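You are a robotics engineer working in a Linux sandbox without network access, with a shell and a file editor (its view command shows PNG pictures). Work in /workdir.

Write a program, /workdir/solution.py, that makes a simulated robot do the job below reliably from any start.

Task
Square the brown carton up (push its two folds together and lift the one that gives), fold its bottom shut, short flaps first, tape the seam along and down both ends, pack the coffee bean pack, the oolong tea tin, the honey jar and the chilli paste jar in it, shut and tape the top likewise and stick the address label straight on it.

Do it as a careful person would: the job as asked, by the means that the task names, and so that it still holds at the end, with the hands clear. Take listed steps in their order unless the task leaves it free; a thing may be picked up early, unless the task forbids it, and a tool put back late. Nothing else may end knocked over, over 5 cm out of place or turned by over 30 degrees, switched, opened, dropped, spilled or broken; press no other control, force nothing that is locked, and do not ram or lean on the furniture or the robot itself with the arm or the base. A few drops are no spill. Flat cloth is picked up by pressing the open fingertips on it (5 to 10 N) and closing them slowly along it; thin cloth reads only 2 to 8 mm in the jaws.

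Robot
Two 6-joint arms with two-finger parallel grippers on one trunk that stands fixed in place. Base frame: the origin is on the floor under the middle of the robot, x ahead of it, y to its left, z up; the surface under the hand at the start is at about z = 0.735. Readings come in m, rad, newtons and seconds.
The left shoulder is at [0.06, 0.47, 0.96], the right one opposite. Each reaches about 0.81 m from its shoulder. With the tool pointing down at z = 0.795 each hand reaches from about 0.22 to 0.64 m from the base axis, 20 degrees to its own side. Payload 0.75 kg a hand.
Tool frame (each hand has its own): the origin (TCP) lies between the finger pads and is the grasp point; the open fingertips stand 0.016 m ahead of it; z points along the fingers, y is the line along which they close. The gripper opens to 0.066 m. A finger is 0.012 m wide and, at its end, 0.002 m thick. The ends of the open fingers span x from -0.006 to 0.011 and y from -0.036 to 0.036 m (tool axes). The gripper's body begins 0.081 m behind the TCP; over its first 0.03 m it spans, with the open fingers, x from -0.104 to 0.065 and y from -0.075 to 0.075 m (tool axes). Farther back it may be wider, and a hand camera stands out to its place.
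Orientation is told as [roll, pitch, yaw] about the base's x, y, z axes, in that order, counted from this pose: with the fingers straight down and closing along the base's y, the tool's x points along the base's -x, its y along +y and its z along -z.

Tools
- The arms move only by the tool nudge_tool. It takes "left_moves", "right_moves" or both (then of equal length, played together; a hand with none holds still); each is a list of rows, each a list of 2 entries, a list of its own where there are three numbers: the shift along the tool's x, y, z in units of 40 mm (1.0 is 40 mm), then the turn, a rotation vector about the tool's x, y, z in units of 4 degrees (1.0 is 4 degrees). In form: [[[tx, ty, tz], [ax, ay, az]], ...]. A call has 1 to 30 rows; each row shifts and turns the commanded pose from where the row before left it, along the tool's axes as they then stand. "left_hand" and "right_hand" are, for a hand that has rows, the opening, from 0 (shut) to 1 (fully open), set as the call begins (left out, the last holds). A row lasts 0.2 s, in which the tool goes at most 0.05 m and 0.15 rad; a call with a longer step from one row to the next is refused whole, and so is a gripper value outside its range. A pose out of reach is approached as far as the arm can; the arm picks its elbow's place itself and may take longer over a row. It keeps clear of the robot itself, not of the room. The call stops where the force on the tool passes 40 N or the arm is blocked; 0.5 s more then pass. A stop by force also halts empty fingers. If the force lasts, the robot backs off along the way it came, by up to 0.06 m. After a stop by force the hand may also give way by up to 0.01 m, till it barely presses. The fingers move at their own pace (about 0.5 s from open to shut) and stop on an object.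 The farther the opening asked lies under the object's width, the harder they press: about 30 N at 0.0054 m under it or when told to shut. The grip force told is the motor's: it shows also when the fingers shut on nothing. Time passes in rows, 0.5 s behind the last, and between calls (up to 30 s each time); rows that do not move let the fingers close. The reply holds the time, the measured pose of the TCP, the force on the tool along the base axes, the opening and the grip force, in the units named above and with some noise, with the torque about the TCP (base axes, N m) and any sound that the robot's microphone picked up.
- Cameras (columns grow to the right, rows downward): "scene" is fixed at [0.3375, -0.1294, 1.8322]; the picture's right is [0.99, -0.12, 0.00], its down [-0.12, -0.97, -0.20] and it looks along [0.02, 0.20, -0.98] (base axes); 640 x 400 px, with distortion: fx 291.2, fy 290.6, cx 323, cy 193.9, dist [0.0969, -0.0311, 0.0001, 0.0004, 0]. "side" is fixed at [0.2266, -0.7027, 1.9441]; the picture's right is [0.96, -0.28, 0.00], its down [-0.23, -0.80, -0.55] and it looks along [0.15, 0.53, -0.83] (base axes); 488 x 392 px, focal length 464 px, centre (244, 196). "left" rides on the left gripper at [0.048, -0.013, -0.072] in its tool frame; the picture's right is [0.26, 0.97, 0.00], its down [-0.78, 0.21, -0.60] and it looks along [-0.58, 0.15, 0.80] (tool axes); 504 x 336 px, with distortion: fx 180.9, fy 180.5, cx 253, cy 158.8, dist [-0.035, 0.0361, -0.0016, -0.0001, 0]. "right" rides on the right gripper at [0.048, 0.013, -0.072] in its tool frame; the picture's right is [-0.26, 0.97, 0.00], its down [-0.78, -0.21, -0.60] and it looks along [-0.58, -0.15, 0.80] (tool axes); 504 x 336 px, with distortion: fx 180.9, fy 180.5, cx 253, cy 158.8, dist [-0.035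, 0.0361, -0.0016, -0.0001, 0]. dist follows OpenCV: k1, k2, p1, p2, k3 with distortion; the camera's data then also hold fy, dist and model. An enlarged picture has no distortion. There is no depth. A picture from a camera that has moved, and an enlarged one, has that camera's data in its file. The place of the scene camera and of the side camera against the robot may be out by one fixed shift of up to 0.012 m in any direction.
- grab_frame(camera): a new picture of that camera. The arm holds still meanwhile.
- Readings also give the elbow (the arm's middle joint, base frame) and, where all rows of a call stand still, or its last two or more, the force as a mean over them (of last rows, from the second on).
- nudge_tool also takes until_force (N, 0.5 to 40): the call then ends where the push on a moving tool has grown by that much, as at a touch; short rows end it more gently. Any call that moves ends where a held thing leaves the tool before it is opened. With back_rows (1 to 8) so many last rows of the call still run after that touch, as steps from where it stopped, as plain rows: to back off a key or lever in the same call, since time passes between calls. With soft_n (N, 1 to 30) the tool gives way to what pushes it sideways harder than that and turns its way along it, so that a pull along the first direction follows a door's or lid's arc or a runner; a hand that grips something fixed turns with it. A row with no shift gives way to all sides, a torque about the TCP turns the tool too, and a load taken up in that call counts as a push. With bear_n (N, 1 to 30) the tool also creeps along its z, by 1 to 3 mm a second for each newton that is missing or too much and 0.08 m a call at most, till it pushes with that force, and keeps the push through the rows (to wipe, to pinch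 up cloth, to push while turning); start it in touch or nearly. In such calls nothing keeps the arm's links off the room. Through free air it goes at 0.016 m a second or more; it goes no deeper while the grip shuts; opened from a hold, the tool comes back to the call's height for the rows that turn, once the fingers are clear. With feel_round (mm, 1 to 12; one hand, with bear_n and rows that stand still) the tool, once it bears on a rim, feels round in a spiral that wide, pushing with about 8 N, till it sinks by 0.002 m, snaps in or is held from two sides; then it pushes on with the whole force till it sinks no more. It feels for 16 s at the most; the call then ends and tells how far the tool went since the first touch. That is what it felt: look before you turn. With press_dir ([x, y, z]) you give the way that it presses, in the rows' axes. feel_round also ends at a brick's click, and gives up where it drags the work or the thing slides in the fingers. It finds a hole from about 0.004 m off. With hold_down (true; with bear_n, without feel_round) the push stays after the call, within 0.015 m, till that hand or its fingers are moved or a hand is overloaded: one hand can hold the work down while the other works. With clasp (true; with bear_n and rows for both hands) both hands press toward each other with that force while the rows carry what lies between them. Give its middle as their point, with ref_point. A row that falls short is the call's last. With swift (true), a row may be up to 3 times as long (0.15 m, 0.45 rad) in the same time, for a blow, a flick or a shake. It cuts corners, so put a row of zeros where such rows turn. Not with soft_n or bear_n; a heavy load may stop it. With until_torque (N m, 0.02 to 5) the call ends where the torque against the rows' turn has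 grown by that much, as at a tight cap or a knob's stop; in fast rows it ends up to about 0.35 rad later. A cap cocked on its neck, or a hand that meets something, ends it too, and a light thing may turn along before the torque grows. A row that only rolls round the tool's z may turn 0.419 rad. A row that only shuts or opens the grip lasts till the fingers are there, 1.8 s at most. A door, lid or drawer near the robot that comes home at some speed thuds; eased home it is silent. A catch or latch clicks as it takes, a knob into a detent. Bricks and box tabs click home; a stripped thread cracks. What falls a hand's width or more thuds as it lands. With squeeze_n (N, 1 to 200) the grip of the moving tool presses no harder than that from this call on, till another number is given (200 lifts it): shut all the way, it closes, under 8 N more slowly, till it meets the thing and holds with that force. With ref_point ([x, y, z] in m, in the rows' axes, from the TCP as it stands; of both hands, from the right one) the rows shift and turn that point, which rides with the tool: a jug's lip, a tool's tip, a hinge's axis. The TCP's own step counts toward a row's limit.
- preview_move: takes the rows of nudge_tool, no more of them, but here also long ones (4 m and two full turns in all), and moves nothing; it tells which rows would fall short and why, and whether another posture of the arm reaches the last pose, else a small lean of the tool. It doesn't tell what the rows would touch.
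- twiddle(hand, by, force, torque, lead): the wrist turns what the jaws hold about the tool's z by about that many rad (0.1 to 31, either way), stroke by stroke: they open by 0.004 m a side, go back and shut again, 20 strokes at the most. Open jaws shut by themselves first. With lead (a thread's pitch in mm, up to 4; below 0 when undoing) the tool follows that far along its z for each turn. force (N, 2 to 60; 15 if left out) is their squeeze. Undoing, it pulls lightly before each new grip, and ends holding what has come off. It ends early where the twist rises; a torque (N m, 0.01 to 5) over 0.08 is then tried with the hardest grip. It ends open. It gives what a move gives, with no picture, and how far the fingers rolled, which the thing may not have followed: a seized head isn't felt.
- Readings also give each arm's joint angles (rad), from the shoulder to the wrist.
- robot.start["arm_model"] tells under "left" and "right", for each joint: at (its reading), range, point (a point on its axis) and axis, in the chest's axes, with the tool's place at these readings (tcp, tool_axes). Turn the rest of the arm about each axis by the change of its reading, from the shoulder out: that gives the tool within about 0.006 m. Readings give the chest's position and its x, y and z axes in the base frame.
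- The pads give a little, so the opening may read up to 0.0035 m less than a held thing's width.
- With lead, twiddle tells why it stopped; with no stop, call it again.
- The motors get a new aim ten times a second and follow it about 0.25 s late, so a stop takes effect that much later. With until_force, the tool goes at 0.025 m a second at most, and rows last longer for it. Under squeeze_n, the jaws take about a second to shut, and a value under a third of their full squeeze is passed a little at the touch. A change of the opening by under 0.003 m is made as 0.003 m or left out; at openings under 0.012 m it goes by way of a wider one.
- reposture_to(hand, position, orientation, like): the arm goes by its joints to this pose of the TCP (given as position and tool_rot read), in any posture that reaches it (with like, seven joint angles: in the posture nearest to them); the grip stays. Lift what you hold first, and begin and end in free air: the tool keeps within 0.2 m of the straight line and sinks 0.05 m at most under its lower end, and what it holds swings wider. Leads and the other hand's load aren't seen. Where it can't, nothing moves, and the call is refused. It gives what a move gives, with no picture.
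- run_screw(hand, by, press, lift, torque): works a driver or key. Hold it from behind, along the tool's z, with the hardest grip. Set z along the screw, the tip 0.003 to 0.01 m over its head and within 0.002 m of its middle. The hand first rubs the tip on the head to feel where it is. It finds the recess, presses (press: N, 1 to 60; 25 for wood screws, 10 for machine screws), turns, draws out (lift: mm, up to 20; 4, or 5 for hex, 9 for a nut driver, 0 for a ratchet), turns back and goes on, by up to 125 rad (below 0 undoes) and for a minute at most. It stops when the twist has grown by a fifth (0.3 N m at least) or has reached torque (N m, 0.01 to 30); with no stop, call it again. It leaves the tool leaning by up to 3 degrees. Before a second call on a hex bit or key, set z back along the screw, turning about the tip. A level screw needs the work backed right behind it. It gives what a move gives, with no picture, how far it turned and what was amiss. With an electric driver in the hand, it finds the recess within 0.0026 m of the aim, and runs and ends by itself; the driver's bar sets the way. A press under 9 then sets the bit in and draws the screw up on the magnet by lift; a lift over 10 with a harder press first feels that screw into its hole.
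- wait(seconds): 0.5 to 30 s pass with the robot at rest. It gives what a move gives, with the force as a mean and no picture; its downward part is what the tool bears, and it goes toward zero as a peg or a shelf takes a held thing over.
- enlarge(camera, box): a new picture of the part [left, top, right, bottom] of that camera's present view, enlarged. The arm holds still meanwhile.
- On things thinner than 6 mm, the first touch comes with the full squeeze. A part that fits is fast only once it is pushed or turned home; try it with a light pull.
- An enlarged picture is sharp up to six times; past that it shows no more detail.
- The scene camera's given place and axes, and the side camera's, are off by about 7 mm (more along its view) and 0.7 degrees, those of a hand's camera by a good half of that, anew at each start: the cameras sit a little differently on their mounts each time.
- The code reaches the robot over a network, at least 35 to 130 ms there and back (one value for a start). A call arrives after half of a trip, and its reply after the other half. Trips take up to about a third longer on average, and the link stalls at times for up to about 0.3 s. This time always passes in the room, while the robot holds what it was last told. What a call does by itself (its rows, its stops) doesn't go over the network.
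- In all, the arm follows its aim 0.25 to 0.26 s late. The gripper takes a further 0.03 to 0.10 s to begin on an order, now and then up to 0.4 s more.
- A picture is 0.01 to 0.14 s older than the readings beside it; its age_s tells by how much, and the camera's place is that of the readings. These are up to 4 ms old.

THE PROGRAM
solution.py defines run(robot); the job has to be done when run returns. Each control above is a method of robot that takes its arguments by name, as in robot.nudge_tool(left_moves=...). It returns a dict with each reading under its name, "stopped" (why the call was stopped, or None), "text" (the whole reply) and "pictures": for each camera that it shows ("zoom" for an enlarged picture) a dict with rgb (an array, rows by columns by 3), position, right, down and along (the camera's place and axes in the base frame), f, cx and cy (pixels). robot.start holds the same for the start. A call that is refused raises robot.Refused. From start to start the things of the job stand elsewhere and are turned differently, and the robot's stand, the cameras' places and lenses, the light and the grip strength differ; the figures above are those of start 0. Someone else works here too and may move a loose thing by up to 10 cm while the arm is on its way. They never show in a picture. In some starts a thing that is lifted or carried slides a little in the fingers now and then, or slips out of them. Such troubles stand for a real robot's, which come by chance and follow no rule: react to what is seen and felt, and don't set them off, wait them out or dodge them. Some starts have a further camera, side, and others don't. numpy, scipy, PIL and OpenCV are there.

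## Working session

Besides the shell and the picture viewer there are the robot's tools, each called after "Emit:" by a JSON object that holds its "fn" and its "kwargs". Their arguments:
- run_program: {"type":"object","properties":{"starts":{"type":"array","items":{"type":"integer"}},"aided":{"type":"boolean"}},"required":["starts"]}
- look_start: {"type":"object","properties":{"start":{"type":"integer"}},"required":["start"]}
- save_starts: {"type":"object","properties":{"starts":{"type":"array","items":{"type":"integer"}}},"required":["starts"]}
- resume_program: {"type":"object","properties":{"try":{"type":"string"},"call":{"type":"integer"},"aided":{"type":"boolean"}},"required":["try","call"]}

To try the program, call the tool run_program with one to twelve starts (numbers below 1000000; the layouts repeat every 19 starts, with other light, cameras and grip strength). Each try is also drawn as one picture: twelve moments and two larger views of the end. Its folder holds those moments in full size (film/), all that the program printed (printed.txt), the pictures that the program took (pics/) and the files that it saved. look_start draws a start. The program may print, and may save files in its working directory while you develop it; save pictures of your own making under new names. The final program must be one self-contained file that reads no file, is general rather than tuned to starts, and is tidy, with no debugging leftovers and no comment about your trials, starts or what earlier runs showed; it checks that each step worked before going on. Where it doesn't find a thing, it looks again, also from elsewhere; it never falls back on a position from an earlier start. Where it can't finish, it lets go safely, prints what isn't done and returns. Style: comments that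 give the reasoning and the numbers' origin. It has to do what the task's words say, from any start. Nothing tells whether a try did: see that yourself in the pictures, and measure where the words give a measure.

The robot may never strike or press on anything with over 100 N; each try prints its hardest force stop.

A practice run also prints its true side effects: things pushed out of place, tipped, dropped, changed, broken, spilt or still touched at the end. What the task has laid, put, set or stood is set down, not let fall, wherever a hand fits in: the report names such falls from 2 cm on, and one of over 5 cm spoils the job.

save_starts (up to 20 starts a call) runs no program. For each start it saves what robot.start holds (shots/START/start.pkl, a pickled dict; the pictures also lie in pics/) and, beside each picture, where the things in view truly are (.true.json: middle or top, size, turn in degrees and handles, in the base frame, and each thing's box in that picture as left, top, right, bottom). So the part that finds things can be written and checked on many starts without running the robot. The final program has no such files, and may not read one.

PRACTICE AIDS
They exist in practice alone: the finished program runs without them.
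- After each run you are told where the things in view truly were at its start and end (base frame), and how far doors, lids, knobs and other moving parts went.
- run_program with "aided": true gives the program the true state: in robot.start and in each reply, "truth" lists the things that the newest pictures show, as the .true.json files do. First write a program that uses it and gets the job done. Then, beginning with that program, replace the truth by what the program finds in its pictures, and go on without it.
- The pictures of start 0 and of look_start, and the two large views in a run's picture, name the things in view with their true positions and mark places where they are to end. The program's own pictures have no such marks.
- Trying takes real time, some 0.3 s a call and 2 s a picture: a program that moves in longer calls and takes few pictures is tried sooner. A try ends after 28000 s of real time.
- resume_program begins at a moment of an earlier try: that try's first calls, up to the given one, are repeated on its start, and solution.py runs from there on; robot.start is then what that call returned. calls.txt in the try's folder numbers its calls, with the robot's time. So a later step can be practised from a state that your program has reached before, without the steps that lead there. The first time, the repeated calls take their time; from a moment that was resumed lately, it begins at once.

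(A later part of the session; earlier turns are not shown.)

```bash
cd /workdir && sed -n 420,700p src/d_steps.py
```

```text
        def routes_of(top, rolls):
            right = [tip_at(top, aimed(90, 45, rolls[1]), on_flap(-Y, a, 0.05, 0.006) - X * 0.03) for a in (-10, 36, 66, 93)]
            left = [shifted(fork(-10, rolls[0]), Y * 0.03)] + [fork(a, rolls[0]) for a in (30, 60, 87)]
            return {"left": [compose(top, p) for p in left + [with_flap(X, 40, left[-1])]], "right": right}

        top, rolls, routes = self.begin("carton", ROLLS, routes_of, "take the far flap", 0.025)
        rig.grip({"right": 0}, rows=1)
        self.play(routes, 1, 4, step=0.008)
        rig.settle(*HANDS, rounds=2)
        rig.take(["left"], CARD)
        self.eyes.note("forked")  # DEV

        def turned(*angles):
            return [compose(top, with_flap(X, a, fork(87, rolls[0]))) for a in angles]

        rig.move({"left": turned(10, 20, 30, 41)}, step=0.005, turn=0.06)
        rig.move({"right": shifted(rig.goal("right"), top[1] @ vec(-0.01, -0.08, 0.05))}, step=0.015)
        self.eyes.expect(upper=(35, 0, 87, 50))
        self.eyes.note("right off")  # DEV

        def near(option):
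            return {"right": flap_push(top, -X, option[0], Y * 0.055, option[1], (-25, 0, 25, 50, 70, 90))}

        _, routes = rig.enter([(head, roll) for head in (50, 60, 40, 70) for roll in (-1, 1)], near, "fold the near flap", ("carton", "left"), 0)
        rig.settle("right", rounds=3)
        self.play(routes, 1, step=0.008)
        rig.move({"right": shifted(rig.goal("right"), -Z * 0.02)}, step=0.008)
        self.eyes.note("near shut")  # DEV
        rig.move({"left": turned(25, 10)}, step=0.008)
        rig.release(0.022)
        rig.move({"left": drawn_back(rig.goal("left"), 0.09)}, step=0.012)
        self.eyes.expect(upper=(15, 90, 90, 90))

        def far(option):
            return {"left": flap_push(top, X, option[0], Y * 0.088, option[1], (-22, 0, 25, 50, 70, 90, 100))}

        _, pushed = rig.enter([(head, roll) for head in (-110, -100, -90, -80) for roll in (-1, 1)], far, "fold the far flap", ("carton", "right"), 0)
        rig.settle("left", rounds=3)
        self.play(pushed, 1, step=0.008)
        self.eyes.note("far shut")  # DEV
        rig.move({"right": routes["right"][:2:-1], "left": pushed["left"][5:2:-1]}, step=0.012)
        rig.move({hand: shifted(rig.goal(hand), Z * 0.05 + Y * side * 0.05) for hand, side in SIDE.items()})
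        self.eyes.expect(upper=(48, 48, 60, 60))

    def bend_long(self, start, end, rest):
        """Two fingertips push the long flaps from the angle `start` to `end`; the pushes cancel, so the carton stays."""
        sense = np.sign(start - end)

        def routes_of(top, option):
            dip, rolls = option
            arc = [(a, 0.06) for a in np.r_[start + 18 * sense, np.linspace(start, end, 5), np.linspace(end, start, 4)[1:3]]]
            return {hand: [shifted(tip_at(top, aimed(-90 * side, dip, roll), on_flap(X * side, a, r, -0.007 * sense) + Y * side * 0.004), Z * up)
                           for (a, r), up in zip([arc[0]] + arc + [arc[-1]], [0.045] + [0] * len(arc) + [0.06])]
                    for (hand, side), roll in zip(SIDE.items(), rolls)}

        _, _, routes = self.begin("carton", [(dip, rolls) for dip in (50, 42) for rolls in ROLLS], routes_of, "bend the long flaps", 0)
        self.play(routes, 1, 7, step=0.008)
        self.play(routes, 7, step=0.012)
        self.eyes.expect(upper=(rest, rest, *self.eyes.carton.upper[2:]))

    # -------------------------------------------------------------- taping

    def hold(self):
        def routes_of(top, option):
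            on = tip_at(top, aimed(-90, *option), vec(0, 0.072, CARD))
            return {"left": [shifted(on, Z * 0.075), shifted(on, -Z * 0.018)]}

        _, _, routes = self.begin("carton", [(dip, roll) for dip in (55, 48) for roll in (1, -1)], routes_of, "hold the flaps", MAX_OPENING)
        self.play(routes, 1, step=0.008)
        self.eyes.expect(upper=(90,) * 4)
        self.busy = ("left",)

    @staticmethod
    def gun_on_its_nose(gun, at, angle, tilt=0.0):
        """The pose of the tool, upright but for a tilt, where it holds the gun at the point `at`, lifted about its nose."""
        nose = vec(ROLLER[0] + ROLLER_RADIUS, 0, -GUN_HALF)
        return compose(gun, (nose + rot_y(angle) @ (vec(*at[:2], GUN_GRASP[0][2]) - nose), rot_y(-tilt) @ GUN_GRASP[1]))

    def take_gun(self):
        rig = self.rig

        def routes_of(gun, _):
            arc = [self.gun_on_its_nose(gun, GUN_GRASP[0], angle * DEG) for angle in (0, 12, 24)]
            return {"right": [shifted(arc[0], Z * 0.07), *arc, shifted(arc[-1], Z * 0.075)]}

        gun, _, routes = self.begin("gun", [0], routes_of, "take the tape gun", 0.04)
        if self.gun_home is None or self.gun_put_back and apart(gun, self.gun_home)[0] > 0.025:
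            self.gun_home = gun
        self.play(routes, 1, 2, step=0.012)
        rig.settle("right")
        self.gun_put_back = False
        rig.take(["right"], 0.022, 10)
        self.play(routes, 2, 4, step=0.01)
        rig.grip({"right": 0}, squeeze_n=200)
        self.play(routes, 4, step=0.012)
        self.feel_gun()
        rig.room.remove("gun")

    def feel_gun(self):
        self.rig.check_hold(0.022)
        self.grasp = self.eyes.gun_in_hand()
        self.rig.arms["right"].load = balls_at(invert(self.grasp), GUN_BALLS)

    def return_gun(self):
        rig = self.rig

        def way_down(tilt):
            droop = np.arctan2(self.grasp[1][0, 2], -self.grasp[1][2, 2])
            tilt = min(tilt * DEG, droop)
            arc = [self.gun_on_its_nose(self.gun_home, self.grasp[0], (droop - tilt) * t, tilt) for t in (1, 0.75, 0.5, 0.25, 0)]
            return {"right": [shifted(arc[0], Z * 0.045), *arc[:-1], shifted(arc[-1], Z * 0.006), shifted(arc[-1], -Z * 0.002)]}

        tilt, _ = rig.enter((24, 12, 0), way_down, "put the tape gun back", ("table",))
        rig.settle("right", rounds=3)
        self.feel_gun()
        self.play(way_down(tilt), 1, -1, step=0.01)
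        self.play(way_down(tilt), -1, step=0.004)
        rig.release(0.04)
        rig.arms["right"].load, self.grasp, self.gun_put_back = NO_BALLS, None, True
        self.eyes.enter("gun", self.gun_home)
        rig.move({"right": shifted(rig.goal("right"), Z * 0.1)})

    def strip(self):
        rig, top = self.rig, self.look("carton")
        wall, pressed = -(LONG + CARD / 2 + ROLLER_RADIUS), ROLLER_RADIUS - 0.018

        def gun(s, z, lean):
            u = -Z * np.cos(lean * DEG) - Y * np.sin(lean * DEG)
            return compose(top, compose(posed(np.c_[u, np.cross(u, X), -X], ROLLER, vec(0, s, z + CARD)), self.grasp))

        def up_the_wall(lean):
            stops = (-0.035, 0.005), (-0.01, -0.035), (0.014, -0.035), (0.014, 0.003), (-0.007, 0)
            return [gun(wall + push, z, lean) for push, z in stops]

        def along_the_top(lean):
            stops = (-0.104, 0.035, 0), (-0.104, 0.022, 0), (-0.104, pressed, 0), (0.018, pressed, -5), (0, 0.04, -5), (-0.1, 0.1, -5)
            return [gun(s, z, lean + more) for s, z, more in stops]

        def choose(leans, route_of, roll):
            found = [(*rig.merit("right", route_of(lean), ("carton", "table", "left"), roll=roll), lean) for lean in leans]
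            merit, track, lean = max(found, key=lambda one: min(one[0], 0.6))
            P('   CHOICE tape', round(merit, 2), f'({lean})')  # DEV
            if merit < -0.4:
                raise Trouble("there is no room or reach to run the tape gun")
            return lean, track[0]

        def stroke(route, speed):
            """Presses the roller on and rolls it; returns whether tape was heard to run off."""
            rig.move({"right": route[1]}, step=0.012)
            rig.settle("right", rounds=3)
            rig.heard = ""
            rig.move({"right": route[2]}, step=0.005)
            rig.move({"right": route[3]}, step=speed)
            P('   RIPS', rig.heard.count("rip"), np.round(rig.miss("right") * 1000))  # DEV
            self.eyes.note("rolled")  # DEV
            rig.move({"right": route[4:]}, step=0.011)
            return "rip" in rig.heard

        for _ in range(2):
            lean, start = choose((-56, -50, -62, -68), up_the_wall, 0)
            rig.travel("right", start)
            before = self.grasp
            self.feel_gun()
            if apart(before, self.grasp)[1] < 4 * DEG:
                break
        stroke(up_the_wall(lean), 0.005)
        self.feel_gun()
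        lean, start = choose((-5, 5, -15), along_the_top, rig.joints("right")[3])
        rig.swing("right", start, place(invert(self.grasp), ROLLER))
        self.feel_gun()
        stroke(along_the_top(lean), 0.006)
        self.feel_gun()
        rig.move({"left": shifted(rig.goal("left"), Z * 0.09 + Y * 0.03)}, step=0.015)
        self.busy = ()

    # ------------------------------------------------------ moving the carton

    def push(self, plan, opening=0):
        """Two fingertips on the walls slide and turn the carton. plan(top) gives the touches, each (wall's normal,
        place along it), the angle and the shift."""
        def routes_of(_, option):
            dip, rolls = option
            top, half = self.eyes.carton.lid()
            touches, angle, shift = plan(top)
            touches = sorted(touches, key=lambda t: -(rot_z(angle / 2) @ top[1] @ (t[0] * half + t[1]))[1])

            def tips(t, gap, up):
                axes = rot_z(angle * t) @ top[1]
                swivel = heading(axes[:, 0]) / DEG if opening else 0
                return {hand: posed(aimed(swivel - 90 * side, dip, roll), POINT, top[0] + shift * t + Z * up + axes @ (
                            along + out * (half + gap + 0.005 + 0.007 * abs((axes @ out)[0]))))
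                        for (hand, side), roll, (out, along) in zip(SIDE.items(), rolls, touches)}

            stops = [(0, 0.012, 0.04), (0, 0.012, -0.018)] + [(t, 0, -0.018) for t in np.linspace(0, 1, 9)]
            return by_hand([tips(*stop) for stop in stops + [(1, 0.012, -0.018), (1, 0.015, 0.04)]])

        top, _, routes = self.begin("carton", [(dip, rolls) for dip in (55, 45, 36, 28) for rolls in ROLLS], routes_of, "move the carton", opening)
        self.play(routes, 1, 3, step=0.015)
        self.play(routes, 3, step=0.012)
        lid = self.eyes.carton.lid()[0]
        _, angle, shift = plan(lid)
        self.eyes.expect(top=(lid[0] + shift + rot_z(angle) @ (top[0] - lid[0]), rot_z(angle) @ top[1]))

    def turn(self, out, yaw, to):
        """Turns the carton to the heading `yaw`, by pushing on two walls like a spanner."""
        def plan(top):
            angle = wrap(yaw - heading(top[1][:, 0]))
            along = np.cross(Z, out) * np.sign(angle) * (0.06 if out[0] else 0.045)
            return [(out, along), (-out, -along)], angle, (to[0] - top[0]) * (X + Y)

        self.push(plan)

    def turn_round(self):
        """Turns the carton by half a turn, in two strokes. Its frame is then turned back, as it looks the same."""
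        to = self.work_place(True)
        if abs(heading(self.look("carton")[1][:, 0])) < 70 * DEG:
            self.turn(X, 100 * DEG, to)
        elif abs(heading(self.eyes.carton.top[1][:, 0])) < 150 * DEG:
            self.turn(Y, np.pi, to)
        if abs(heading(self.look("carton")[1][:, 0])) > 150 * DEG:
            at, axes = self.eyes.carton.top
            self.eyes.carton = self.eyes.carton._replace(top=(at, axes @ rot_z(np.pi)))
            self.turns += 1

    def shove(self, taping=False):
        to = self.work_place(taping)

        def off(top):
            return (to[0] - top[0]) * (X + Y), -heading(top[1][:, 0])

        for _ in range(4):
            shift, askew = off(self.look("carton"))
            out = -np.sign(shift[0]) * X
            if abs(askew) > 25 * DEG:
                self.turn(Y, 0, to)
            elif abs(shift[1]) > 0.015 or abs(askew) > 6 * DEG:
                self.push(lambda top: ([(Y, 0 * X), (-Y, 0 * X)], off(top)[1], off(top)[0] * Y), MAX_OPENING)
            elif abs(shift[0]) > 0.015:
                self.push(lambda top: ([(out, Y * 0.08), (out, -Y * 0.08)], off(top)[1], off(top)[0] * X))
            else:
                return

    def lay_down(self):
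        """Takes the carton, which stands on its top flaps, by its end walls and lays it down, those flaps to the robot."""
        rig, at = self.rig, vec(0.47, self.work_place()[0][1], 0)
        pivot = vec(-0.058, 0, -0.026)
        edge = vec(WIDE + CARD / 2, 0, -2 * HALF_HIGH - FLAP)

        def routes_of(top, roll):
            start, end = place(top, edge) * vec(1, 1, 0), vec(at[0] - HALF_HIGH - FLAP, at[1], 0)

            def hands(angle, gap, up):
                t = min(angle / 55, 1)
                axes = rot_z(heading(top[1][:, 0]) * (1 - t))
                middle = start + (end - start) * t + Z * (TABLE + up) + axes @ rot_y(angle * DEG) @ (pivot - edge)
                return {hand: tip_at((middle, axes), axes_zx(-Y * side - Z * np.tan(6 * DEG), rot_y((angle + roll) * DEG) @ X),
                                     Y * side * (LONG + CARD / 2 + 0.001 + gap)) for hand, side in SIDE.items()}

            stops = [(0, 0.025, 0.03), (0, 0.008, 0), (0, -0.009, 0)] + [(a, -0.009, 0.006) for a in (5, 15, 25, 35, 45, 55)]
            stops += [(a, -0.009, 0.002) for a in (65, 75, 85)] + [(90, -0.009, -0.002), (90, 0.012, 0), (90, 0.02, 0.08)]
            return by_hand([hands(*stop) for stop in stops])

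        _, _, routes = self.begin("carton", (0, 30, 45, -30), routes_of, "lay the carton down", 0)
        self.play(routes, 1, 2, step=0.015)
        rig.settle(*HANDS, rounds=2)
        self.play(routes, 2, 3, step=0.005)
        self.play(routes, 3, 9, step=0.008, turn=0.06)
        self.eyes.note("55")  # DEV
        self.play(routes, 9, 13, step=0.008, turn=0.06)
        self.play(routes, 13)
        self.eyes.expect(**lying_at((vec(at[0], at[1] + LONG, TABLE), np.eye(3)), 0), upper=(0,) * 4, lower=(90,) * 4)

    @staticmethod
    def pinches(top, lean, across, rolls, back=0.0, angle=0, twist=0):
        """Both hands at the short flaps; the fingers lean toward -x of the carton and the flaps are turned by angle."""
        z = -Z * np.cos(lean * DEG) - X * np.sin(lean * DEG)
        return {hand: compose(compose(top, (Y * side * LONG, rot_z(twist * DEG))), shifted(
                    with_flap(Y * side, angle, (vec(across, side * LONG, 0.046) - z * back, axes_zy(z, roll * Y))), -Y * side * LONG))
                for (hand, side), roll in zip(SIDE.items(), rolls)}
```

```bash
cd /workdir && sed -n 700,940p src/d_steps.py
```

```text
    def stand_up(self, height):
        """Pinches the short flaps of the lying carton and stands it up, those flaps on top at `height`."""
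        rig = self.rig

        def upright(top, x):
            return vec(x, top[0][1], height), rot_z(heading(top[1][:, 1]) - np.pi / 2)

        def routes_of(top, option):
            lean, x, spread = option
            end = upright(top, x)

            def carried(t):
                at, axes = between(top, end, t)
                low = (WIDE + CARD / 2) * np.cos(t * np.pi / 2) + (height - TABLE) * np.sin(t * np.pi / 2)
                return vec(*at[:2], TABLE + low + 0.018), axes

            stops = [(top, 0.06, 0), (top, 0, 0)] + [(carried(t), 0, spread * t) for t in np.linspace(0, 1, 9)]
            return by_hand([self.pinches(box, lean, 0.022, ROLLS[0], *stop) for box, *stop in stops + [(shifted(end, -Z * 0.001), 0, spread)]]
                           + [self.pinches(end, 0, 0, ROLLS[0], back, spread * 0.7) for back in (0.02, 0.055)])

        places = [x for x in (0.38, 0.36, 0.34, 0.32, 0.3, 0.4) if x > self.eyes.corner[0] + 0.03]
        options = [(lean, x, spread) for spread in (0, -12, -24) for x in places for lean in (27, 20, 35, 14)]
        top, option, routes = self.begin("carton", options, routes_of, "stand the carton up", 0.035)
        self.play(routes, 1, 2, step=0.012)
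        rig.settle(*HANDS)
        rig.take(HANDS, CARD)
        self.eyes.others = [self.eyes.carton._replace(top=upright(top, option[1]))]
        self.eyes.note("pinched")  # DEV
        self.play(routes, 2, 11, step=0.015, turn=0.07)
        self.eyes.note("air")  # DEV
        self.play(routes, 11, 12, step=0.004)
        rig.release(0.025)
        self.play(routes, 12, step=0.015)
        self.eyes.expect(top=upright(top, option[1]), upper=(0, 0, option[2] * 0.46, option[2] * 0.46))

    def carry(self, splay=0):
        """Carries the open carton by its short flaps to the work place, and bends them outward if asked."""
        rig, to = self.rig, self.work_place()
        twist = 0 if splay else 2.5 if self.twist is None else np.clip(self.twist + self.seen().skew, -5, 10)

        def routes_of(top, option):
            lean, rolls = option
            stops = [(top, 0.055), (top, 0), (shifted(top, Z * 0.012), 0), (shifted(to, Z * 0.012), 0, 0, twist), (to, 0, 0, twist)]
            stops += [(to, 0, splay * t, twist) for t in (0.25, 0.5, 0.75, 1, 0.75, 0.55)] + [(to, 0.06, splay * 0.55)]
            return by_hand([self.pinches(box, lean, 0, rolls, *stop) for box, *stop in stops])

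        _, _, routes = self.begin("carton", [(lean, rolls) for lean in (-20, -30, -10, -40) for rolls in ROLLS[:2]], routes_of, "carry the carton", 0.03)
        self.play(routes, 1, 2, step=0.012)
        rig.settle(*HANDS, rounds=2)
        rig.take(HANDS, CARD)
        self.play(routes, 2, 4, step=0.012)
        self.play(routes, 4, 11, step=0.006, turn=0.07)
        rig.release(0.025)
        self.play(routes, 11, step=0.015)
        self.eyes.expect(top=to, skew=0, upper=(0, 0, splay * 0.46, splay * 0.46))
        self.twist = twist

    # ------------------------------------------------------ goods and label

    def pack(self, name):
        self.park("right")
        rig, top = self.rig, self.look("carton")
        width, length, height, slot = GOODS[name]
        floor = TABLE + 0.008 - top[0][2]
        grasp = vec(0, 0, height - 0.017)
        slide = 0.0 if slot > 0.05 else 0.011

        def routes_of(item, option):
            tilt, roll, yaw = option

            def tool(frame, at, least=-90):
                axes = axes_zx(rot_x(-max(tilt, least) * DEG) @ -Z, roll * Y)
                return compose(frame, posed(axes, vec(0, 0, TIP - 0.004), at + grasp))

            here = item[0], item[1] @ rot_z(yaw * DEG)
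            over = min(slot + 0.08, 0.05)
            way = [tool(here, Z * up) for up in (0.05, 0, 0.095)]
            way += [tool((0.6 * here[0] * (X + Y) + 0.4 * top[0] * (X + Y) + Z * top[0][2], between(here, top, 0.5)[1]), Z * 0.085)]
            way += [tool(top, vec(0, over + 0.07, 0.085), 15), tool(top, vec(0, over, 0.08), 20), tool(top, vec(0, slot + slide, -0.01), 0)]
            way += [tool(top, vec(0, t, floor + up)) for t, up in (
                (slot + slide, 0.045), (slot + slide, 0.004), (slot, 0.003), (slot, -0.001), (slot, 0.03))]
            return {"left": way + [tool(top, vec(0, over, 0.03), 15)]}

        yaws = range(0, 360, 30) if width == length else (0, 180)
        options = [(tilt, roll, yaw) for tilt in (10, 20, 0, 30, -12) for roll in (1, -1) for yaw in yaws]
        _, _, routes = self.begin(name, options, routes_of, "pack the " + name, width + 0.012, ("right",))
        self.play(routes, 1, 2, step=0.012)
        rig.settle("left", rounds=2)
        rig.take(["left"], width, 15)
        self.play(routes, 2, 3, step=0.015)
        self.play(routes, 3, 7, step=0.018)
        rig.settle("left", rounds=3)
        rig.check_hold(width)
        self.play(routes, 7, 10, step=0.008)
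        rig.settle("left", rounds=1)
        self.play(routes, 10, 11, step=0.002)
        self.eyes.note("down")  # DEV
        rig.release(width + 0.008)
        self.eyes.enter(name, compose(top, (vec(0, slot, floor), np.eye(3))))
        self.packed.append(name)
        self.play(routes, 11, step=0.012)

    def stick_label(self):
        rig, arm = self.rig, self.rig.arms["right"]
        middle = vec(-0.034, 0, CARD)

        def pinch(frame, at, dip, roll, head=0):
            return tip_at(frame, axes_zy(rot_z(head * DEG) @ rot_y(dip * DEG) @ X, roll * Z), at)

        def taking(label, option):
            ahead = rot_z(option[2] * DEG) @ X
            return {"right": [pinch(label, vec(-0.044, 0, z) - ahead * back, *option) for back, z in ((0.03, 0.0065), (0, 0.0005), (0, 0.006), (0, 0.1))]}

        def laying(top, option):
            return {"right": [pinch(top, middle + vec(0, y, z), *option[:2], option[2] + 90) for y, z in ((-0.06, 0.13), (-0.07, 0.085), (-0.044, 0.019))]}

        options = [(dip, roll, head) for head in (0, -20, 20, -35, 35) for dip in (42, 35) for roll in (1, -1)]
        options = [option for option in options if rig.merit("right", laying(self.eyes.carton.top, option)["right"], ("carton", *HANDS))[0] > 0.45]
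        _, option, routes = self.begin("label", options, taking, "take the label", 0.025)
        self.play(routes, 1, 2, step=0.008)
        rig.settle("right", rounds=3)
        self.play(routes, 2, 3, step=0.002, opening={"right": 0})
        rig.grip({"right": 0})
        self.play(routes, 3, step=0.006)
        self.eyes.note("label up")  # DEV
        if not DRY: self.eyes.record('held', 'label', self.eyes.close_up('right'))  # DEV
        rig.room.things["feeder"] = rig.room.things.pop("label")
        tool = rig.goal("right")
        arm.load = balls_at(invert(tool), np.array([[*place(tool, POINT) + vec(0.6, 0, -0.8) * r, 0.035] for r in (0.03, 0.06, 0.085)]))

        top, _, routes = self.begin("carton", [option], laying, "lay the label on", None, ("table",))
        self.play(routes, 1, step=0.006)
        arm.load = NO_BALLS
        rig.settle("right", rounds=2)
        self.eyes.note("label laid")  # DEV

        def tip(side, x, y, z, roll):
            return tip_at(top, aimed(-90 * side, 60, roll), middle + vec(x, y * side, z))

        def dabs(roll):
            return {"left": [tip(1, 0, 0.045, 0.03, roll)] + [tip(1, 0, y, z, roll) for y in (0.045, 0.022, 0) for z in (0.008, -0.008, 0.008)]}

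        _, routes = rig.enter((1, -1), dabs, "press the label", ("carton", "right", *GOODS), 0)
        rig.settle("left", rounds=2)
        self.play(routes, 1, -1, step=0.006)
        rig.grip({"right": 0.012})
        rig.move({"right": drawn_back(rig.goal("right"), 0.02)}, step=0.004)
        rig.move({"right": drawn_back(rig.goal("right"), 0.05)}, step=0.01)
        rig.move({"left": shifted(rig.goal("left"), Z * 0.04)}, step=0.01)
        self.eyes.note("label free")  # DEV

        def strokes(rolls):
            stops = [(0, 0.012, 0.03)] + [(x, y, z) for x in (0, -0.027, 0.027) for y, z in ((0.007, 0.008), (0.007, -0.008), (0.052, -0.008), (0.052, 0.008))]
            return {hand: [tip(side, *stop, roll) for stop in stops + [(0.027, 0.06, 0.06)]] for (hand, side), roll in zip(SIDE.items(), rolls)}

        _, routes = rig.enter(ROLLS, strokes, "smooth the label", ("carton", *GOODS), 0)
        rig.settle(*HANDS, rounds=2)
        self.play(routes, 1, step=0.008)

    # ----------------------------------------------------------- the whole job

    def let_go(self):
        """After a mishap: puts back what is still held, and takes the hands out of the way."""
        rig = self.rig
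        self.busy = ()
        holds = any(rig.width(hand) > 0.001 for hand in (rig.trail[0] if rig.trail else ()))
        if holds and self.grasp:
            rig.withdraw("left")
            self.return_gun()
        elif rig.trail:
            if holds:
                rig.retrace()
            rig.release(min(max(map(rig.width, rig.trail[0])) + 0.018, MAX_OPENING))
        rig.arms["right"].load, self.grasp = NO_BALLS, None
        if "gun" not in rig.room.things:
            self.eyes.enter("gun", self.gun_home)
        self.park(*HANDS)
        self.look("carton", wide=True)

    def attempt(self, what, action, done, tries=3):
        """Does a step till its check holds."""
        for _ in range(tries):
            try:
                if done():
                    return
                action()
            except Trouble as trouble:
                print(f"trying to {what}: {trouble}")
                P('   !! MISHAP', what, trouble); self.eyes.note("mishap")  # DEV
                self.let_go()
        if not done():
            raise Trouble(f"could not {what}")

    def tape(self):
        self.shove(True)
        self.hold()
        self.take_gun()
        self.strip()
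        self.strips += 1
        self.return_gun()
        self.eyes.note("taped")  # DEV

    def bring_up(self, height):
        if self.eyes.carton.skew > 20:
            self.square()
        self.line_up()
        self.stand_up(height)

    def in_place(self):
        top = self.seen().top
        return norm(top[0] - self.work_place()[0]) < 0.025 and abs(heading(top[1][:, 0])) < 7 * DEG

    def steps(self):
        seen = self.seen

        def shutting(end, start):
            return [(f"short{end}", partial(self.fold_short, start), lambda: min(seen().upper[2:]) > 28),
                    (f"long{end}", self.fold_long, lambda: min(seen().upper[:2]) > 28),
                    (f"tape{end}a", self.tape, lambda: self.strips > 2 * end - 2),
                    (f"turn{end}", self.turn_round, lambda: self.turns == end, 5),
                    (f"tape{end}b", self.tape, lambda: self.strips == 2 * end)]

        return [("square", self.square, lambda: seen().skew < 8, 6),
                ("up1", partial(self.bring_up, BOTTOM_UP), lambda: not seen().lies()),
                ("carry1", self.carry, lambda: self.twist is not None and self.in_place() and abs(seen().skew) < 3),
                *shutting(1, -25),
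                ("lay", self.lay_down, lambda: seen().lies()),
                ("up2", partial(self.bring_up, UPRIGHT), lambda: not seen().lies()),
                ("carry2", partial(self.carry, -70), lambda: self.in_place() and max(seen().upper[2:]) < -20),
                ("splay", partial(self.bend_long, 0, -70, -26), lambda: max(seen().upper[:2]) < -15),
                *((name.split()[0], partial(self.pack, name), lambda name=name: name in self.packed) for name in GOODS),
                ("unsplay", self.unsplay, lambda: min(seen().upper[:2]) > -12),
                *shutting(2, -50),
                ("back", self.shove, self.in_place),
                ("label", self.stick_label, lambda: "feeder" in self.rig.room.things)]

    def unsplay(self):
        self.rig.room.remove(*GOODS)
        self.bend_long(-26, 9, -3)
```

```bash
cd /workdir && cat src/c4_carton.py src/c5_eyes.py
```

```text
# -------------------------------------------------------------------- carton
# The carton's frame lies in the middle of the hinges of the long flaps that are worked on: z out of that end, y along
# the seam, to the left. A flap is named by the axis that points out of its wall; its angle (degrees) counts inward.

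OUTS = (X, -X, Y, -Y)


def hinge(out):
    return out * vec(WIDE, LONG, 0) - Z * 0.005 * abs(out[1])      # the short flaps' hinges lie 5 mm lower


def on_flap(out, angle, r, off=0.005):
    """The point r from a flap's hinge and `off` out of its middle plane."""
    c, s = np.cos(angle * DEG), np.sin(angle * DEG)
    return hinge(out) + (Z * c - out * s) * r + (Z * s + out * c) * off


def with_flap(out, angle, pose):
    """A pose that has turned with a flap by the angle."""
    turn = rot(np.cross(out, Z) * angle * DEG)
    return hinge(out) + turn @ (pose[0] - hinge(out)), turn @ pose[1]


class Carton(NamedTuple):
    top: tuple                  # the pose of its frame
    skew: float = 0             # by how many degrees the short walls lean, their +x ends to the right
    upper: tuple = (0,) * 4     # the flaps' angles at that end, in the order of OUTS
    lower: tuple = (0,) * 4     # and at the other end

    def panels(self):
        """The four walls, the upper flaps and the lower ones: (pose in the carton's frame, half sizes) of each.

        A panel's x is its normal, its z points away from the carton's middle. The creases lie on the inner faces."""
        walls, upper, lower = [], [], []
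        lean = rot_z(-self.skew * DEG)
        for out, up, low in zip(OUTS, self.upper, self.lower):
            axes = (np.eye(3) if out[0] else lean) @ rot_z(heading(out))
            middle = (lean @ out * 0.075 if out[0] else out * 0.11) + axes[:, 0] * CARD / 2 - Z * HALF_HIGH
            length, high = (LONG if out[0] else WIDE) - CARD / 4, HALF_HIGH + hinge(out)[2]
            walls.append(((middle, axes), vec(CARD / 2, length, high)))
            for flaps, angle, sense in ((upper, up, 1), (lower, low, -1)):
                turned = axes * vec(1, sense, sense) @ rot_y(-angle * DEG)
                flaps.append(((middle + Z * sense * high + turned[:, 2] * FLAP / 2, turned), vec(CARD / 2, length - 0.002, FLAP / 2)))
        return walls + upper + lower

    def changed(self, change):
        """The carton shifted by change[:2] (mm), and with change[2:] (degrees) added to heading, skew and upper flaps."""
        skew = self.skew + change[3]
        at, axes = nudged(compose(self.top, (-Z * HALF_HIGH, np.eye(3))), (change[0] / 1000, change[1] / 1000, change[2] * DEG))
        if self.lies():
            at[2] = TABLE + CARD + 0.075 * np.cos(skew * DEG)
        return Carton(posed(axes, -Z * HALF_HIGH, at), skew, tuple(self.upper + np.asarray(change[4:])), self.lower)

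    def boxes(self):
        return [(compose(self.top, pose), half, 0) for pose, half in self.panels()]

    def lies(self):
        return self.top[1][2, 2] < 0.5

    def lid(self):
        """The level frame in the middle of its upper side, and that side's half sizes."""
        if self.lies():
            return compose(self.left_fold(), (vec(0, -0.111 - 0.15 * np.sin(self.skew * DEG), 2 * WIDE), np.eye(3))), vec(HALF_HIGH + FLAP, LONG, 0)
        return self.top, vec(WIDE + CARD / 2, LONG + CARD / 2, 0)

    def flat(self):
        """Of a flat carton: the frame in its middle."""
        return compose(self.left_fold(), (Z * FLAT[2] - Y * FLAT[1], np.eye(3)))

    def left_fold(self):
        """Of a lying carton: the frame on the table in the middle of its lower left edge."""
        at = place(self.top, vec(0, 0.111 + 0.075 * np.sin(self.skew * DEG), -HALF_HIGH))
        return vec(*at[:2], TABLE), rot_z(heading(self.top[1][:, 1]) - np.pi / 2)


def lying_at(fold, skew):
    """The frame and skew of a carton that lies with its lower left edge there."""
    at = vec(-HALF_HIGH, -0.111 - 0.075 * np.sin(skew * DEG), CARD + 0.075 * np.cos(skew * DEG))
    return {"top": compose(fold, (at, rot_y(-np.pi / 2))), "skew": skew}


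def flat_carton(middle):
    return Carton(**lying_at(compose(middle, (Y * FLAT[1] - Z * FLAT[2], np.eye(3))), 88))


class Tracker(Edges):
    """Fits the carton's edges to a picture. Its shaded walls have the wood's colour, but its edges always show."""

    STEPS = np.linspace(-0.875, 0.875, 8)
    # Points on a panel, in its half sizes: along the hinge, the free edge and both sides, then over the face.
    MARKS = np.array([(0, y, z) for z, y in product((-1, 1), STEPS)] + [(0, y, z) for y, z in product((-1, 1), STEPS)]
                     + [(0, y, z) for y, z in product(STEPS, (-0.7, 0, 0.7))])

    def __init__(self, view, wood):
        super().__init__(view)
        card = blur(Colours(view.rgb, wood).card, 2) * self.open
        self.fine, self.coarse = np.r_[self.fine, [card]], np.r_[self.coarse, [card]]

    def marks(self, carton):
        """The pixels of all panels' points."""
        return self.view.pixels(np.array([placed(pose, self.MARKS * half) for pose, half, _ in carton.boxes()]))

    def model(self, carton):
        """For the points of all panels: their pixels, the layer of evidence that they count in, and their weights."""
        boxes, eye = carton.boxes(), self.view.pose[0]
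        points = np.array([placed(pose, self.MARKS * half) for pose, half, _ in boxes])
        pixels, shown = self.view.pixels(points), points[..., 2] > TABLE - 0.003
        for (at, axes), half, _ in boxes:
            own, seer = (points - at) @ axes, (eye - at) @ axes
            crossing = own + (seer - own) * (own[..., :1] / (own[..., :1] - seer[0] + 1e-9))
            shown &= ~((own[..., 0] * np.sign(seer[0]) < -0.003) & (np.abs(crossing[..., 1:]) < half[1:] + 0.001).all(-1))
        ways, lengths = self.courses(pixels[:, :32].reshape(12, 4, 8, 2))
        # A hinge shows the more the farther its flap is bent, and it is the flap's to count. Two walls share a corner.
        lengths[:, 0] *= np.r_[np.zeros(4), np.minimum(np.abs(np.r_[carton.upper, carton.lower]) / 40, 1)][:, None]
        lengths[:4, 1:] *= vec(0, 0.5, 0.5)[:, None]
        # Card that faces upward has a colour of its own; a level flap counts as much as 150 pixels of edge.
        level = np.array([pose[1][2, 0] ** 2 * half[1] * half[2] * 1500 for pose, half, _ in boxes])
        weights = np.c_[lengths.reshape(12, 32), np.repeat(level[:, None], 24, 1)] * shown
        return pixels, np.c_[ways.reshape(12, 32), np.full((12, 24), self.WAYS)], weights

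    def linear(self, carton, layers, count):
        """A score for arrays of small changes to the first `count` of a carton's numbers."""
        pixels, ways, weights = self.model(carton)
        used = weights > 0
        slopes = np.array([(self.marks(carton.changed(change)) - pixels)[used] for change in np.eye(8)[:count]])
        return lambda changes: self.read(layers, pixels[used] + np.tensordot(changes, slopes, 1), ways[used]) @ weights[used]

    def refined(self, carton, spread, layers):
        change, best = search(self.linear(carton, layers, len(spread)), spread)
        return best, carton.changed(np.r_[change, np.zeros(8 - len(spread))])

    def with_flaps(self, carton, within):
        """The carton with each upper flap at the angle that fits best, up to `within` degrees from its own."""
        changes, fits = np.arange(-within, within + 1, 4), []
        for change in changes:
            pixels, ways, weights = self.model(carton.changed(np.r_[0, 0, 0, 0, [change] * 4]))
            fits.append((self.read(self.fine, pixels, ways) * weights)[4:8].sum(1) - 0.3 * abs(change))
        return carton.changed(np.r_[0, 0, 0, 0, changes[np.argmax(fits, axis=0)]])

    def quality(self, carton):
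        """The mean evidence along the carton's edges in sight: 0.16 to 0.4 where it truly is, 0 at a chance place."""
        pixels, ways, weights = (part[:, :32] for part in self.model(carton))
        in_sight = (self.read(self.open[None], pixels, 0) * weights).sum()
        return float((self.read(self.fine, pixels, ways) * weights).sum() / max(in_sight, weights.sum() / 4))

    def fit(self, guess, reach, turn, skews=(0,), flaps=0):
        """(quality, carton): the best fit up to `reach` mm and `turn` degrees from the guess."""
        shifts = np.array(list(product(range(-reach, reach + 1, 4), repeat=2)))
        found = []
        for yaw, skew in product(range(-turn, turn + 1, 3), skews):
            carton = guess.changed(vec(0, 0, yaw, skew, 0, 0, 0, 0))
            scores = self.linear(carton, self.coarse, 2)(shifts)
            found.append((scores.max(), carton.changed(np.r_[shifts[scores.argmax()], np.zeros(6)])))
        fits = []
        for _, carton in sorted(found, key=lambda pair: -pair[0])[:3]:
            carton = self.refined(carton, (3, 3, 1.5, 3), self.coarse)[1]
            if flaps:
                carton = self.with_flaps(carton, flaps)
            fits.append(self.refined(carton, (1.5, 1.5, 0.7, 1.5) + (2,) * 4 * bool(flaps), self.fine))
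        carton = max(fits, key=lambda pair: pair[0])[1]
        return self.quality(carton), carton


class Eyes:
    """Finds the things, keeps their last poses and enters them into the room."""

    FINDERS = {"carton": find_flat, "gun": find_gun, "label": find_label,
               **{name: partial(find_good, name=name) for name in GOODS}}
    BOXES = {"gun": [(0 * Z, vec(0.054, 0.054, GUN_HALF), 0.054), (vec(-0.125, -0.026, 0), vec(0.065, 0.01, 0.02)),
                     (vec(0.085, -0.045, 0), vec(0.033, 0.028, GUN_HALF), 0.02), (vec(-0.05, -0.005, -0.026), vec(0.022, 0.027, 0.003))],
             "label": [(vec(0.026, 0, -0.0375), vec(0.059, 0.06, 0.0375)), (0 * Z, LABEL)],
             **{name: [(Z * size[2] / 2, vec(*size[:3]) / 2, size[0] / 2 * (size[0] == size[1]))] for name, size in GOODS.items()}}

    def __init__(self, rig):
        self.rig, self.room, self.cameras = rig, rig.room, Cameras(rig)
        self.at, self.wood, self.corner = {}, None, None
        self.carton, self.others = Carton(BASE), []     # the carton as it should be, and as it may be if a step has gone wrong
        self.quality = 0.0                      # how well its edges showed at the last look

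    def expect(self, **changes):
        """Notes what a step should have made of the carton."""
        self.others = [self.carton] + self.others[:1]
        self.enter_carton(self.carton._replace(**changes))

    def expect_lying(self, fold, skew):
        """The same for a carton that has been opened, which may have sprung back by any angle."""
        self.expect(**lying_at(fold, skew))
        self.others = [self.carton._replace(**lying_at(fold, other)) for other in (0, 20, 40, 58, 72, 86) if abs(other - skew) > 8]

    def enter_carton(self, carton):
        self.carton, self.room.things["carton"] = carton, carton.boxes()

    def enter(self, name, pose):
        if name == "carton":
            self.enter_carton(flat_carton(pose))
        else:
            self.at[name] = pose
            self.room.put(name, pose, *self.BOXES[name])

    def take_stock(self):
        """Finds all things. Returns the plan of the table and, for its pixels, the heights of the level faces."""
        views = self.cameras.survey()
        table = Plan(views, vec(0.52, 0.12, TABLE), (0.36, 0.8))
        self.wood = wood_tints(Plan(views, vec(0.48, 0.1, TABLE), (0.17, 0.5)))
        self.corner = find_corner(table, self.wood)
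        # The end of a wooden wall abuts on the table's left side, from 0.29 m behind that corner.
        self.room.put("wall", (self.corner, np.eye(3)), (vec(0.48, 0.25, 0.5), vec(0.2, 0.255, 1)))
        for name, finder in self.FINDERS.items():
            # Gun and label are sought where the right hand reaches, the goods where the left does; all before the leaflet.
            y = {"carton": 0.1, "gun": -0.25, "label": -0.25}.get(name, min(0.45, self.corner[1] - 0.2))
            score, pose = finder(views, self.wood, vec(self.corner[0] + 0.18, y), (0.21, 0.45 if name == "carton" else 0.32))
            P('   STOCK', name, round(score, 2), pose[0], round(heading(pose[1][:, 0]) / DEG, 1))  # DEV
            if score < 0.35:
                raise Trouble(f"the {name} is not in sight")
            self.enter(name, pose)
        tray = self.enter_tray(views)
        foot = find_leaflet(table, self.wood)
        if foot:
            self.room.put("leaflet", (foot[0], foot[1] @ rot_y(27 * DEG)), (vec(0.02, 0, 0.15), vec(0.02, 0.22, 0.15)))

        def hidden(*names):
            return grown(table.cover(self.room.corners(*names)), 4)

        seen, flat = Colours(table.rgb, self.wood), self.carton.flat()
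        wood = grown(grown((np.abs(seen.yellow) < 0.15) & (np.abs(seen.warm) < 0.2) & (seen.light > -0.7) & table.shown, 10), -10)
        heights = np.where(wood & ~hidden("tray", "leaflet", *self.FINDERS) & (table.grid[..., 0] > self.corner[0] + 0.005), TABLE, np.nan)
        # The flat carton's upper side rises from 7 mm at its left fold to 12 mm over the 0.15 m of its narrow wall.
        rise = np.clip((FLAT[1] - (table.grid - flat[0]) @ flat[1][:, 1]) / 0.15, 0, 1)
        for face, covered, z in (([placed(flat, block(0, FLAT))], hidden("gun", *GOODS), TABLE + 0.007 + 0.0052 * rise),
                                 ([placed(tray, block(0, vec(0.078, 0.078, 0)))], hidden(*GOODS), TRAY_FLOOR),
                                 ([placed(self.at["label"], block(0, LABEL))], hidden(), LABEL_HEIGHT)):
            heights = np.where(grown(table.cover(face), -3) & ~covered, z, heights)
        return table, heights

    def enter_tray(self, views):
        middle = np.mean([self.at[name][0] for name in GOODS], axis=0)
        tray = find_tray(views, self.wood, middle, self.room.corners(*GOODS))
        self.room.put("tray", tray, (0 * Z, TRAY, 0.015))
        return tray

    def scene(self, centre, radius):
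        """An enlarged picture of the scene camera, with the arms masked out."""
        view = self.cameras.zoom(centre, radius)
        if view is None:
            raise Trouble("something has got out of the scene camera's view")
        view.hidden = view.behind(np.concatenate([self.rig.arm_balls(hand) for hand in HANDS]))
        return view

    def close_up(self, hand):
        """A hand camera's picture, with its own fingers and the other arm masked out."""
        view, q = self.cameras.from_hand(hand)
        tool, half = self.rig.arms[hand].tool(q), self.rig.width(hand) / 2
        finger = np.r_[block(vec(0, half + 0.002, TIP), vec(0.007, 0.003, 0)), block(vec(0, half + 0.012, -0.04), vec(0.02, 0.013, 0))]
        view.hidden = view.cover([placed(tool, finger * vec(1, side, 1)) for side in (1, -1)]) | view.behind(self.rig.arm_balls(other_hand(hand)))
        return view

    def hides(self, balls, name):
        """The share of a thing that balls hide from the scene camera."""
        view = self.cameras.whole()
        thing = view.cover(self.room.corners(name))
        return (thing & view.behind(balls)).sum() / max(thing.sum(), 1)

    def view_of(self, name, wide):
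        """A picture of the scene camera round a thing; if wide, as far as someone may have moved it."""
        if name == "carton":
            return self.scene(place(self.carton.top, -Z * 0.04), 0.36 if wide else 0.25)
        view = self.scene(self.at[name][0], (0.28 if name == "gun" else 0.2) if wide else 0.17)
        view.hidden |= view.cover(self.room.corners("carton"))
        return view

    def find(self, name, view, wide, wood=None):
        """Looks for a thing in a picture, near its last place or widely round it. Enters it if it is there."""
        wood = wood or self.wood
        if name == "carton":
            return self.find_carton(view, wide, wood)
        near = self.at[name][0]
        reach = (0.24 if name == "gun" else 0.17) if wide else 0.08
        score, pose = self.FINDERS[name]([view], wood, near, (reach + 0.1 * (name == "gun"),) * 2)
        self.told(name, view, score, pose, wide)  # DEV
        if score > 0.55:        # true finds score 0.67 to 1, chance ones under 0.45
            self.enter(name, pose)
        return score > 0.55

    def find_carton(self, view, wide, wood):
        tracker, fits = Tracker(view, wood), []
        for guess in [self.carton] + self.others:
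            fits.append(tracker.fit(guess, *((132, 45) if wide else (36, 12)), (-8, 0, 8) if guess.lies() else (0,), (not guess.lies()) * (48 if wide else 24)))
        quality, carton = max(fits, key=lambda fit: fit[0] + 0.015 * (fit is fits[0]))
        if carton.skew > 83:
            score, flat = find_flat([view], wood, carton.lid()[0][0], (0.3, 0.35))
            carton, quality = flat_carton(flat), max(quality, 0.2) * (score > 0.8)
        self.told("carton", view, quality, carton, wide, [round(fit[0], 2) for fit in fits])  # DEV
        if quality < 0.17:
            return False
        self.others, self.quality = [], tracker.quality(carton)
        self.enter_carton(carton)
        self.review(tracker)
        return True

    def in_place(self, name, edges):
        """Whether a picture shows the outline of a small thing within 6 mm of where it was."""
        lines = placed(self.at[name], outline(name))
        tried = np.array(list(product(np.arange(-5, 6) * 0.003, repeat=2)))
        evidence, shift = edges.best(lambda numbers: lines + vec(*numbers, 0), tried, vec(0.002, 0.002))
        self.seen = name, round(evidence, 2), np.round(shift * 1000)  # DEV
        return evidence > 0.07 and norm(shift) < 0.006

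    def review(self, edges):
        """Finds those of the carton's neighbours anew that a picture of it does not show in their places."""
        view, found = edges.view, []
        hidden = view.hidden | view.cover(self.room.corners("carton"))
        for name in [name for name in self.at if name in self.room.things]:
            pixels = view.pixels(placed(self.at[name], outline(name)))
            if view.shows(pixels).all() and not sampled(hidden, pixels).any() and not self.in_place(name, edges):
                P('   REVIEW', *self.seen)  # DEV
                found.append(self.find(name, self.view_of(name, True), True) and name in GOODS)
        if sum(found) > 1 and all(name in self.room.things for name in GOODS):
            self.enter_tray([self.scene(self.at["honey jar"][0], 0.25)])

    def moved(self, name, hand):
        """Whether a thing is no longer where it was, now that the hand has come up to it and hides part of it."""
        if name != "carton":
            view = self.close_up(hand)
            out = not self.in_place(name, Edges(view))  # DEV
            self.told_moved(name, view, out, *self.seen[1:])  # DEV
            return not self.in_place(name, Edges(view))
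        view = self.view_of(name, False)
        quality, carton = Tracker(view, self.wood).fit(self.carton, 32, 6)
        distance, angle = apart(carton.lid()[0], self.carton.lid()[0])
        self.told_moved(name, view, quality < 0.55 * self.quality or distance > 0.008 or angle > 4 * DEG, round(quality, 2), round(self.quality, 2), round(distance * 1000), round(angle / DEG, 1))  # DEV
        return quality < 0.55 * self.quality or distance > 0.008 or angle > 4 * DEG

    def gun_in_hand(self):
        """The tool's pose in the frame of the gun, which droops, slides and wobbles between the fingers."""
        view, q = self.cameras.from_hand("right")
        tool = self.rig.arms["right"].tool(q)

        def grasp(numbers):
            droop, along, up, *wobble = numbers
            return GUN_GRASP[0] + vec(along, 0, up), rot_y(-droop) @ GUN_GRASP[1] @ rot(vec(wobble[0], 0, wobble[1]))

        tried = np.array(list(product(np.arange(0, 60, 3) * DEG, np.arange(-5, 3) * 0.003, np.arange(-2, 4) * 0.003, [0], [0])))
        evidence, numbers = Edges(view).best(lambda numbers: placed(compose(tool, invert(grasp(numbers))), GUN_RIMS),
                                             tried, vec(2 * DEG, 0.002, 0.002, 2 * DEG, 2 * DEG))
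        self.told_gun(view, evidence, numbers, grasp(numbers))  # DEV
        if evidence < 0.15:     # it scores 0.22 to 0.38
            raise Trouble("the tape gun does not sit in the hand as it should")
        return grasp(numbers)
```

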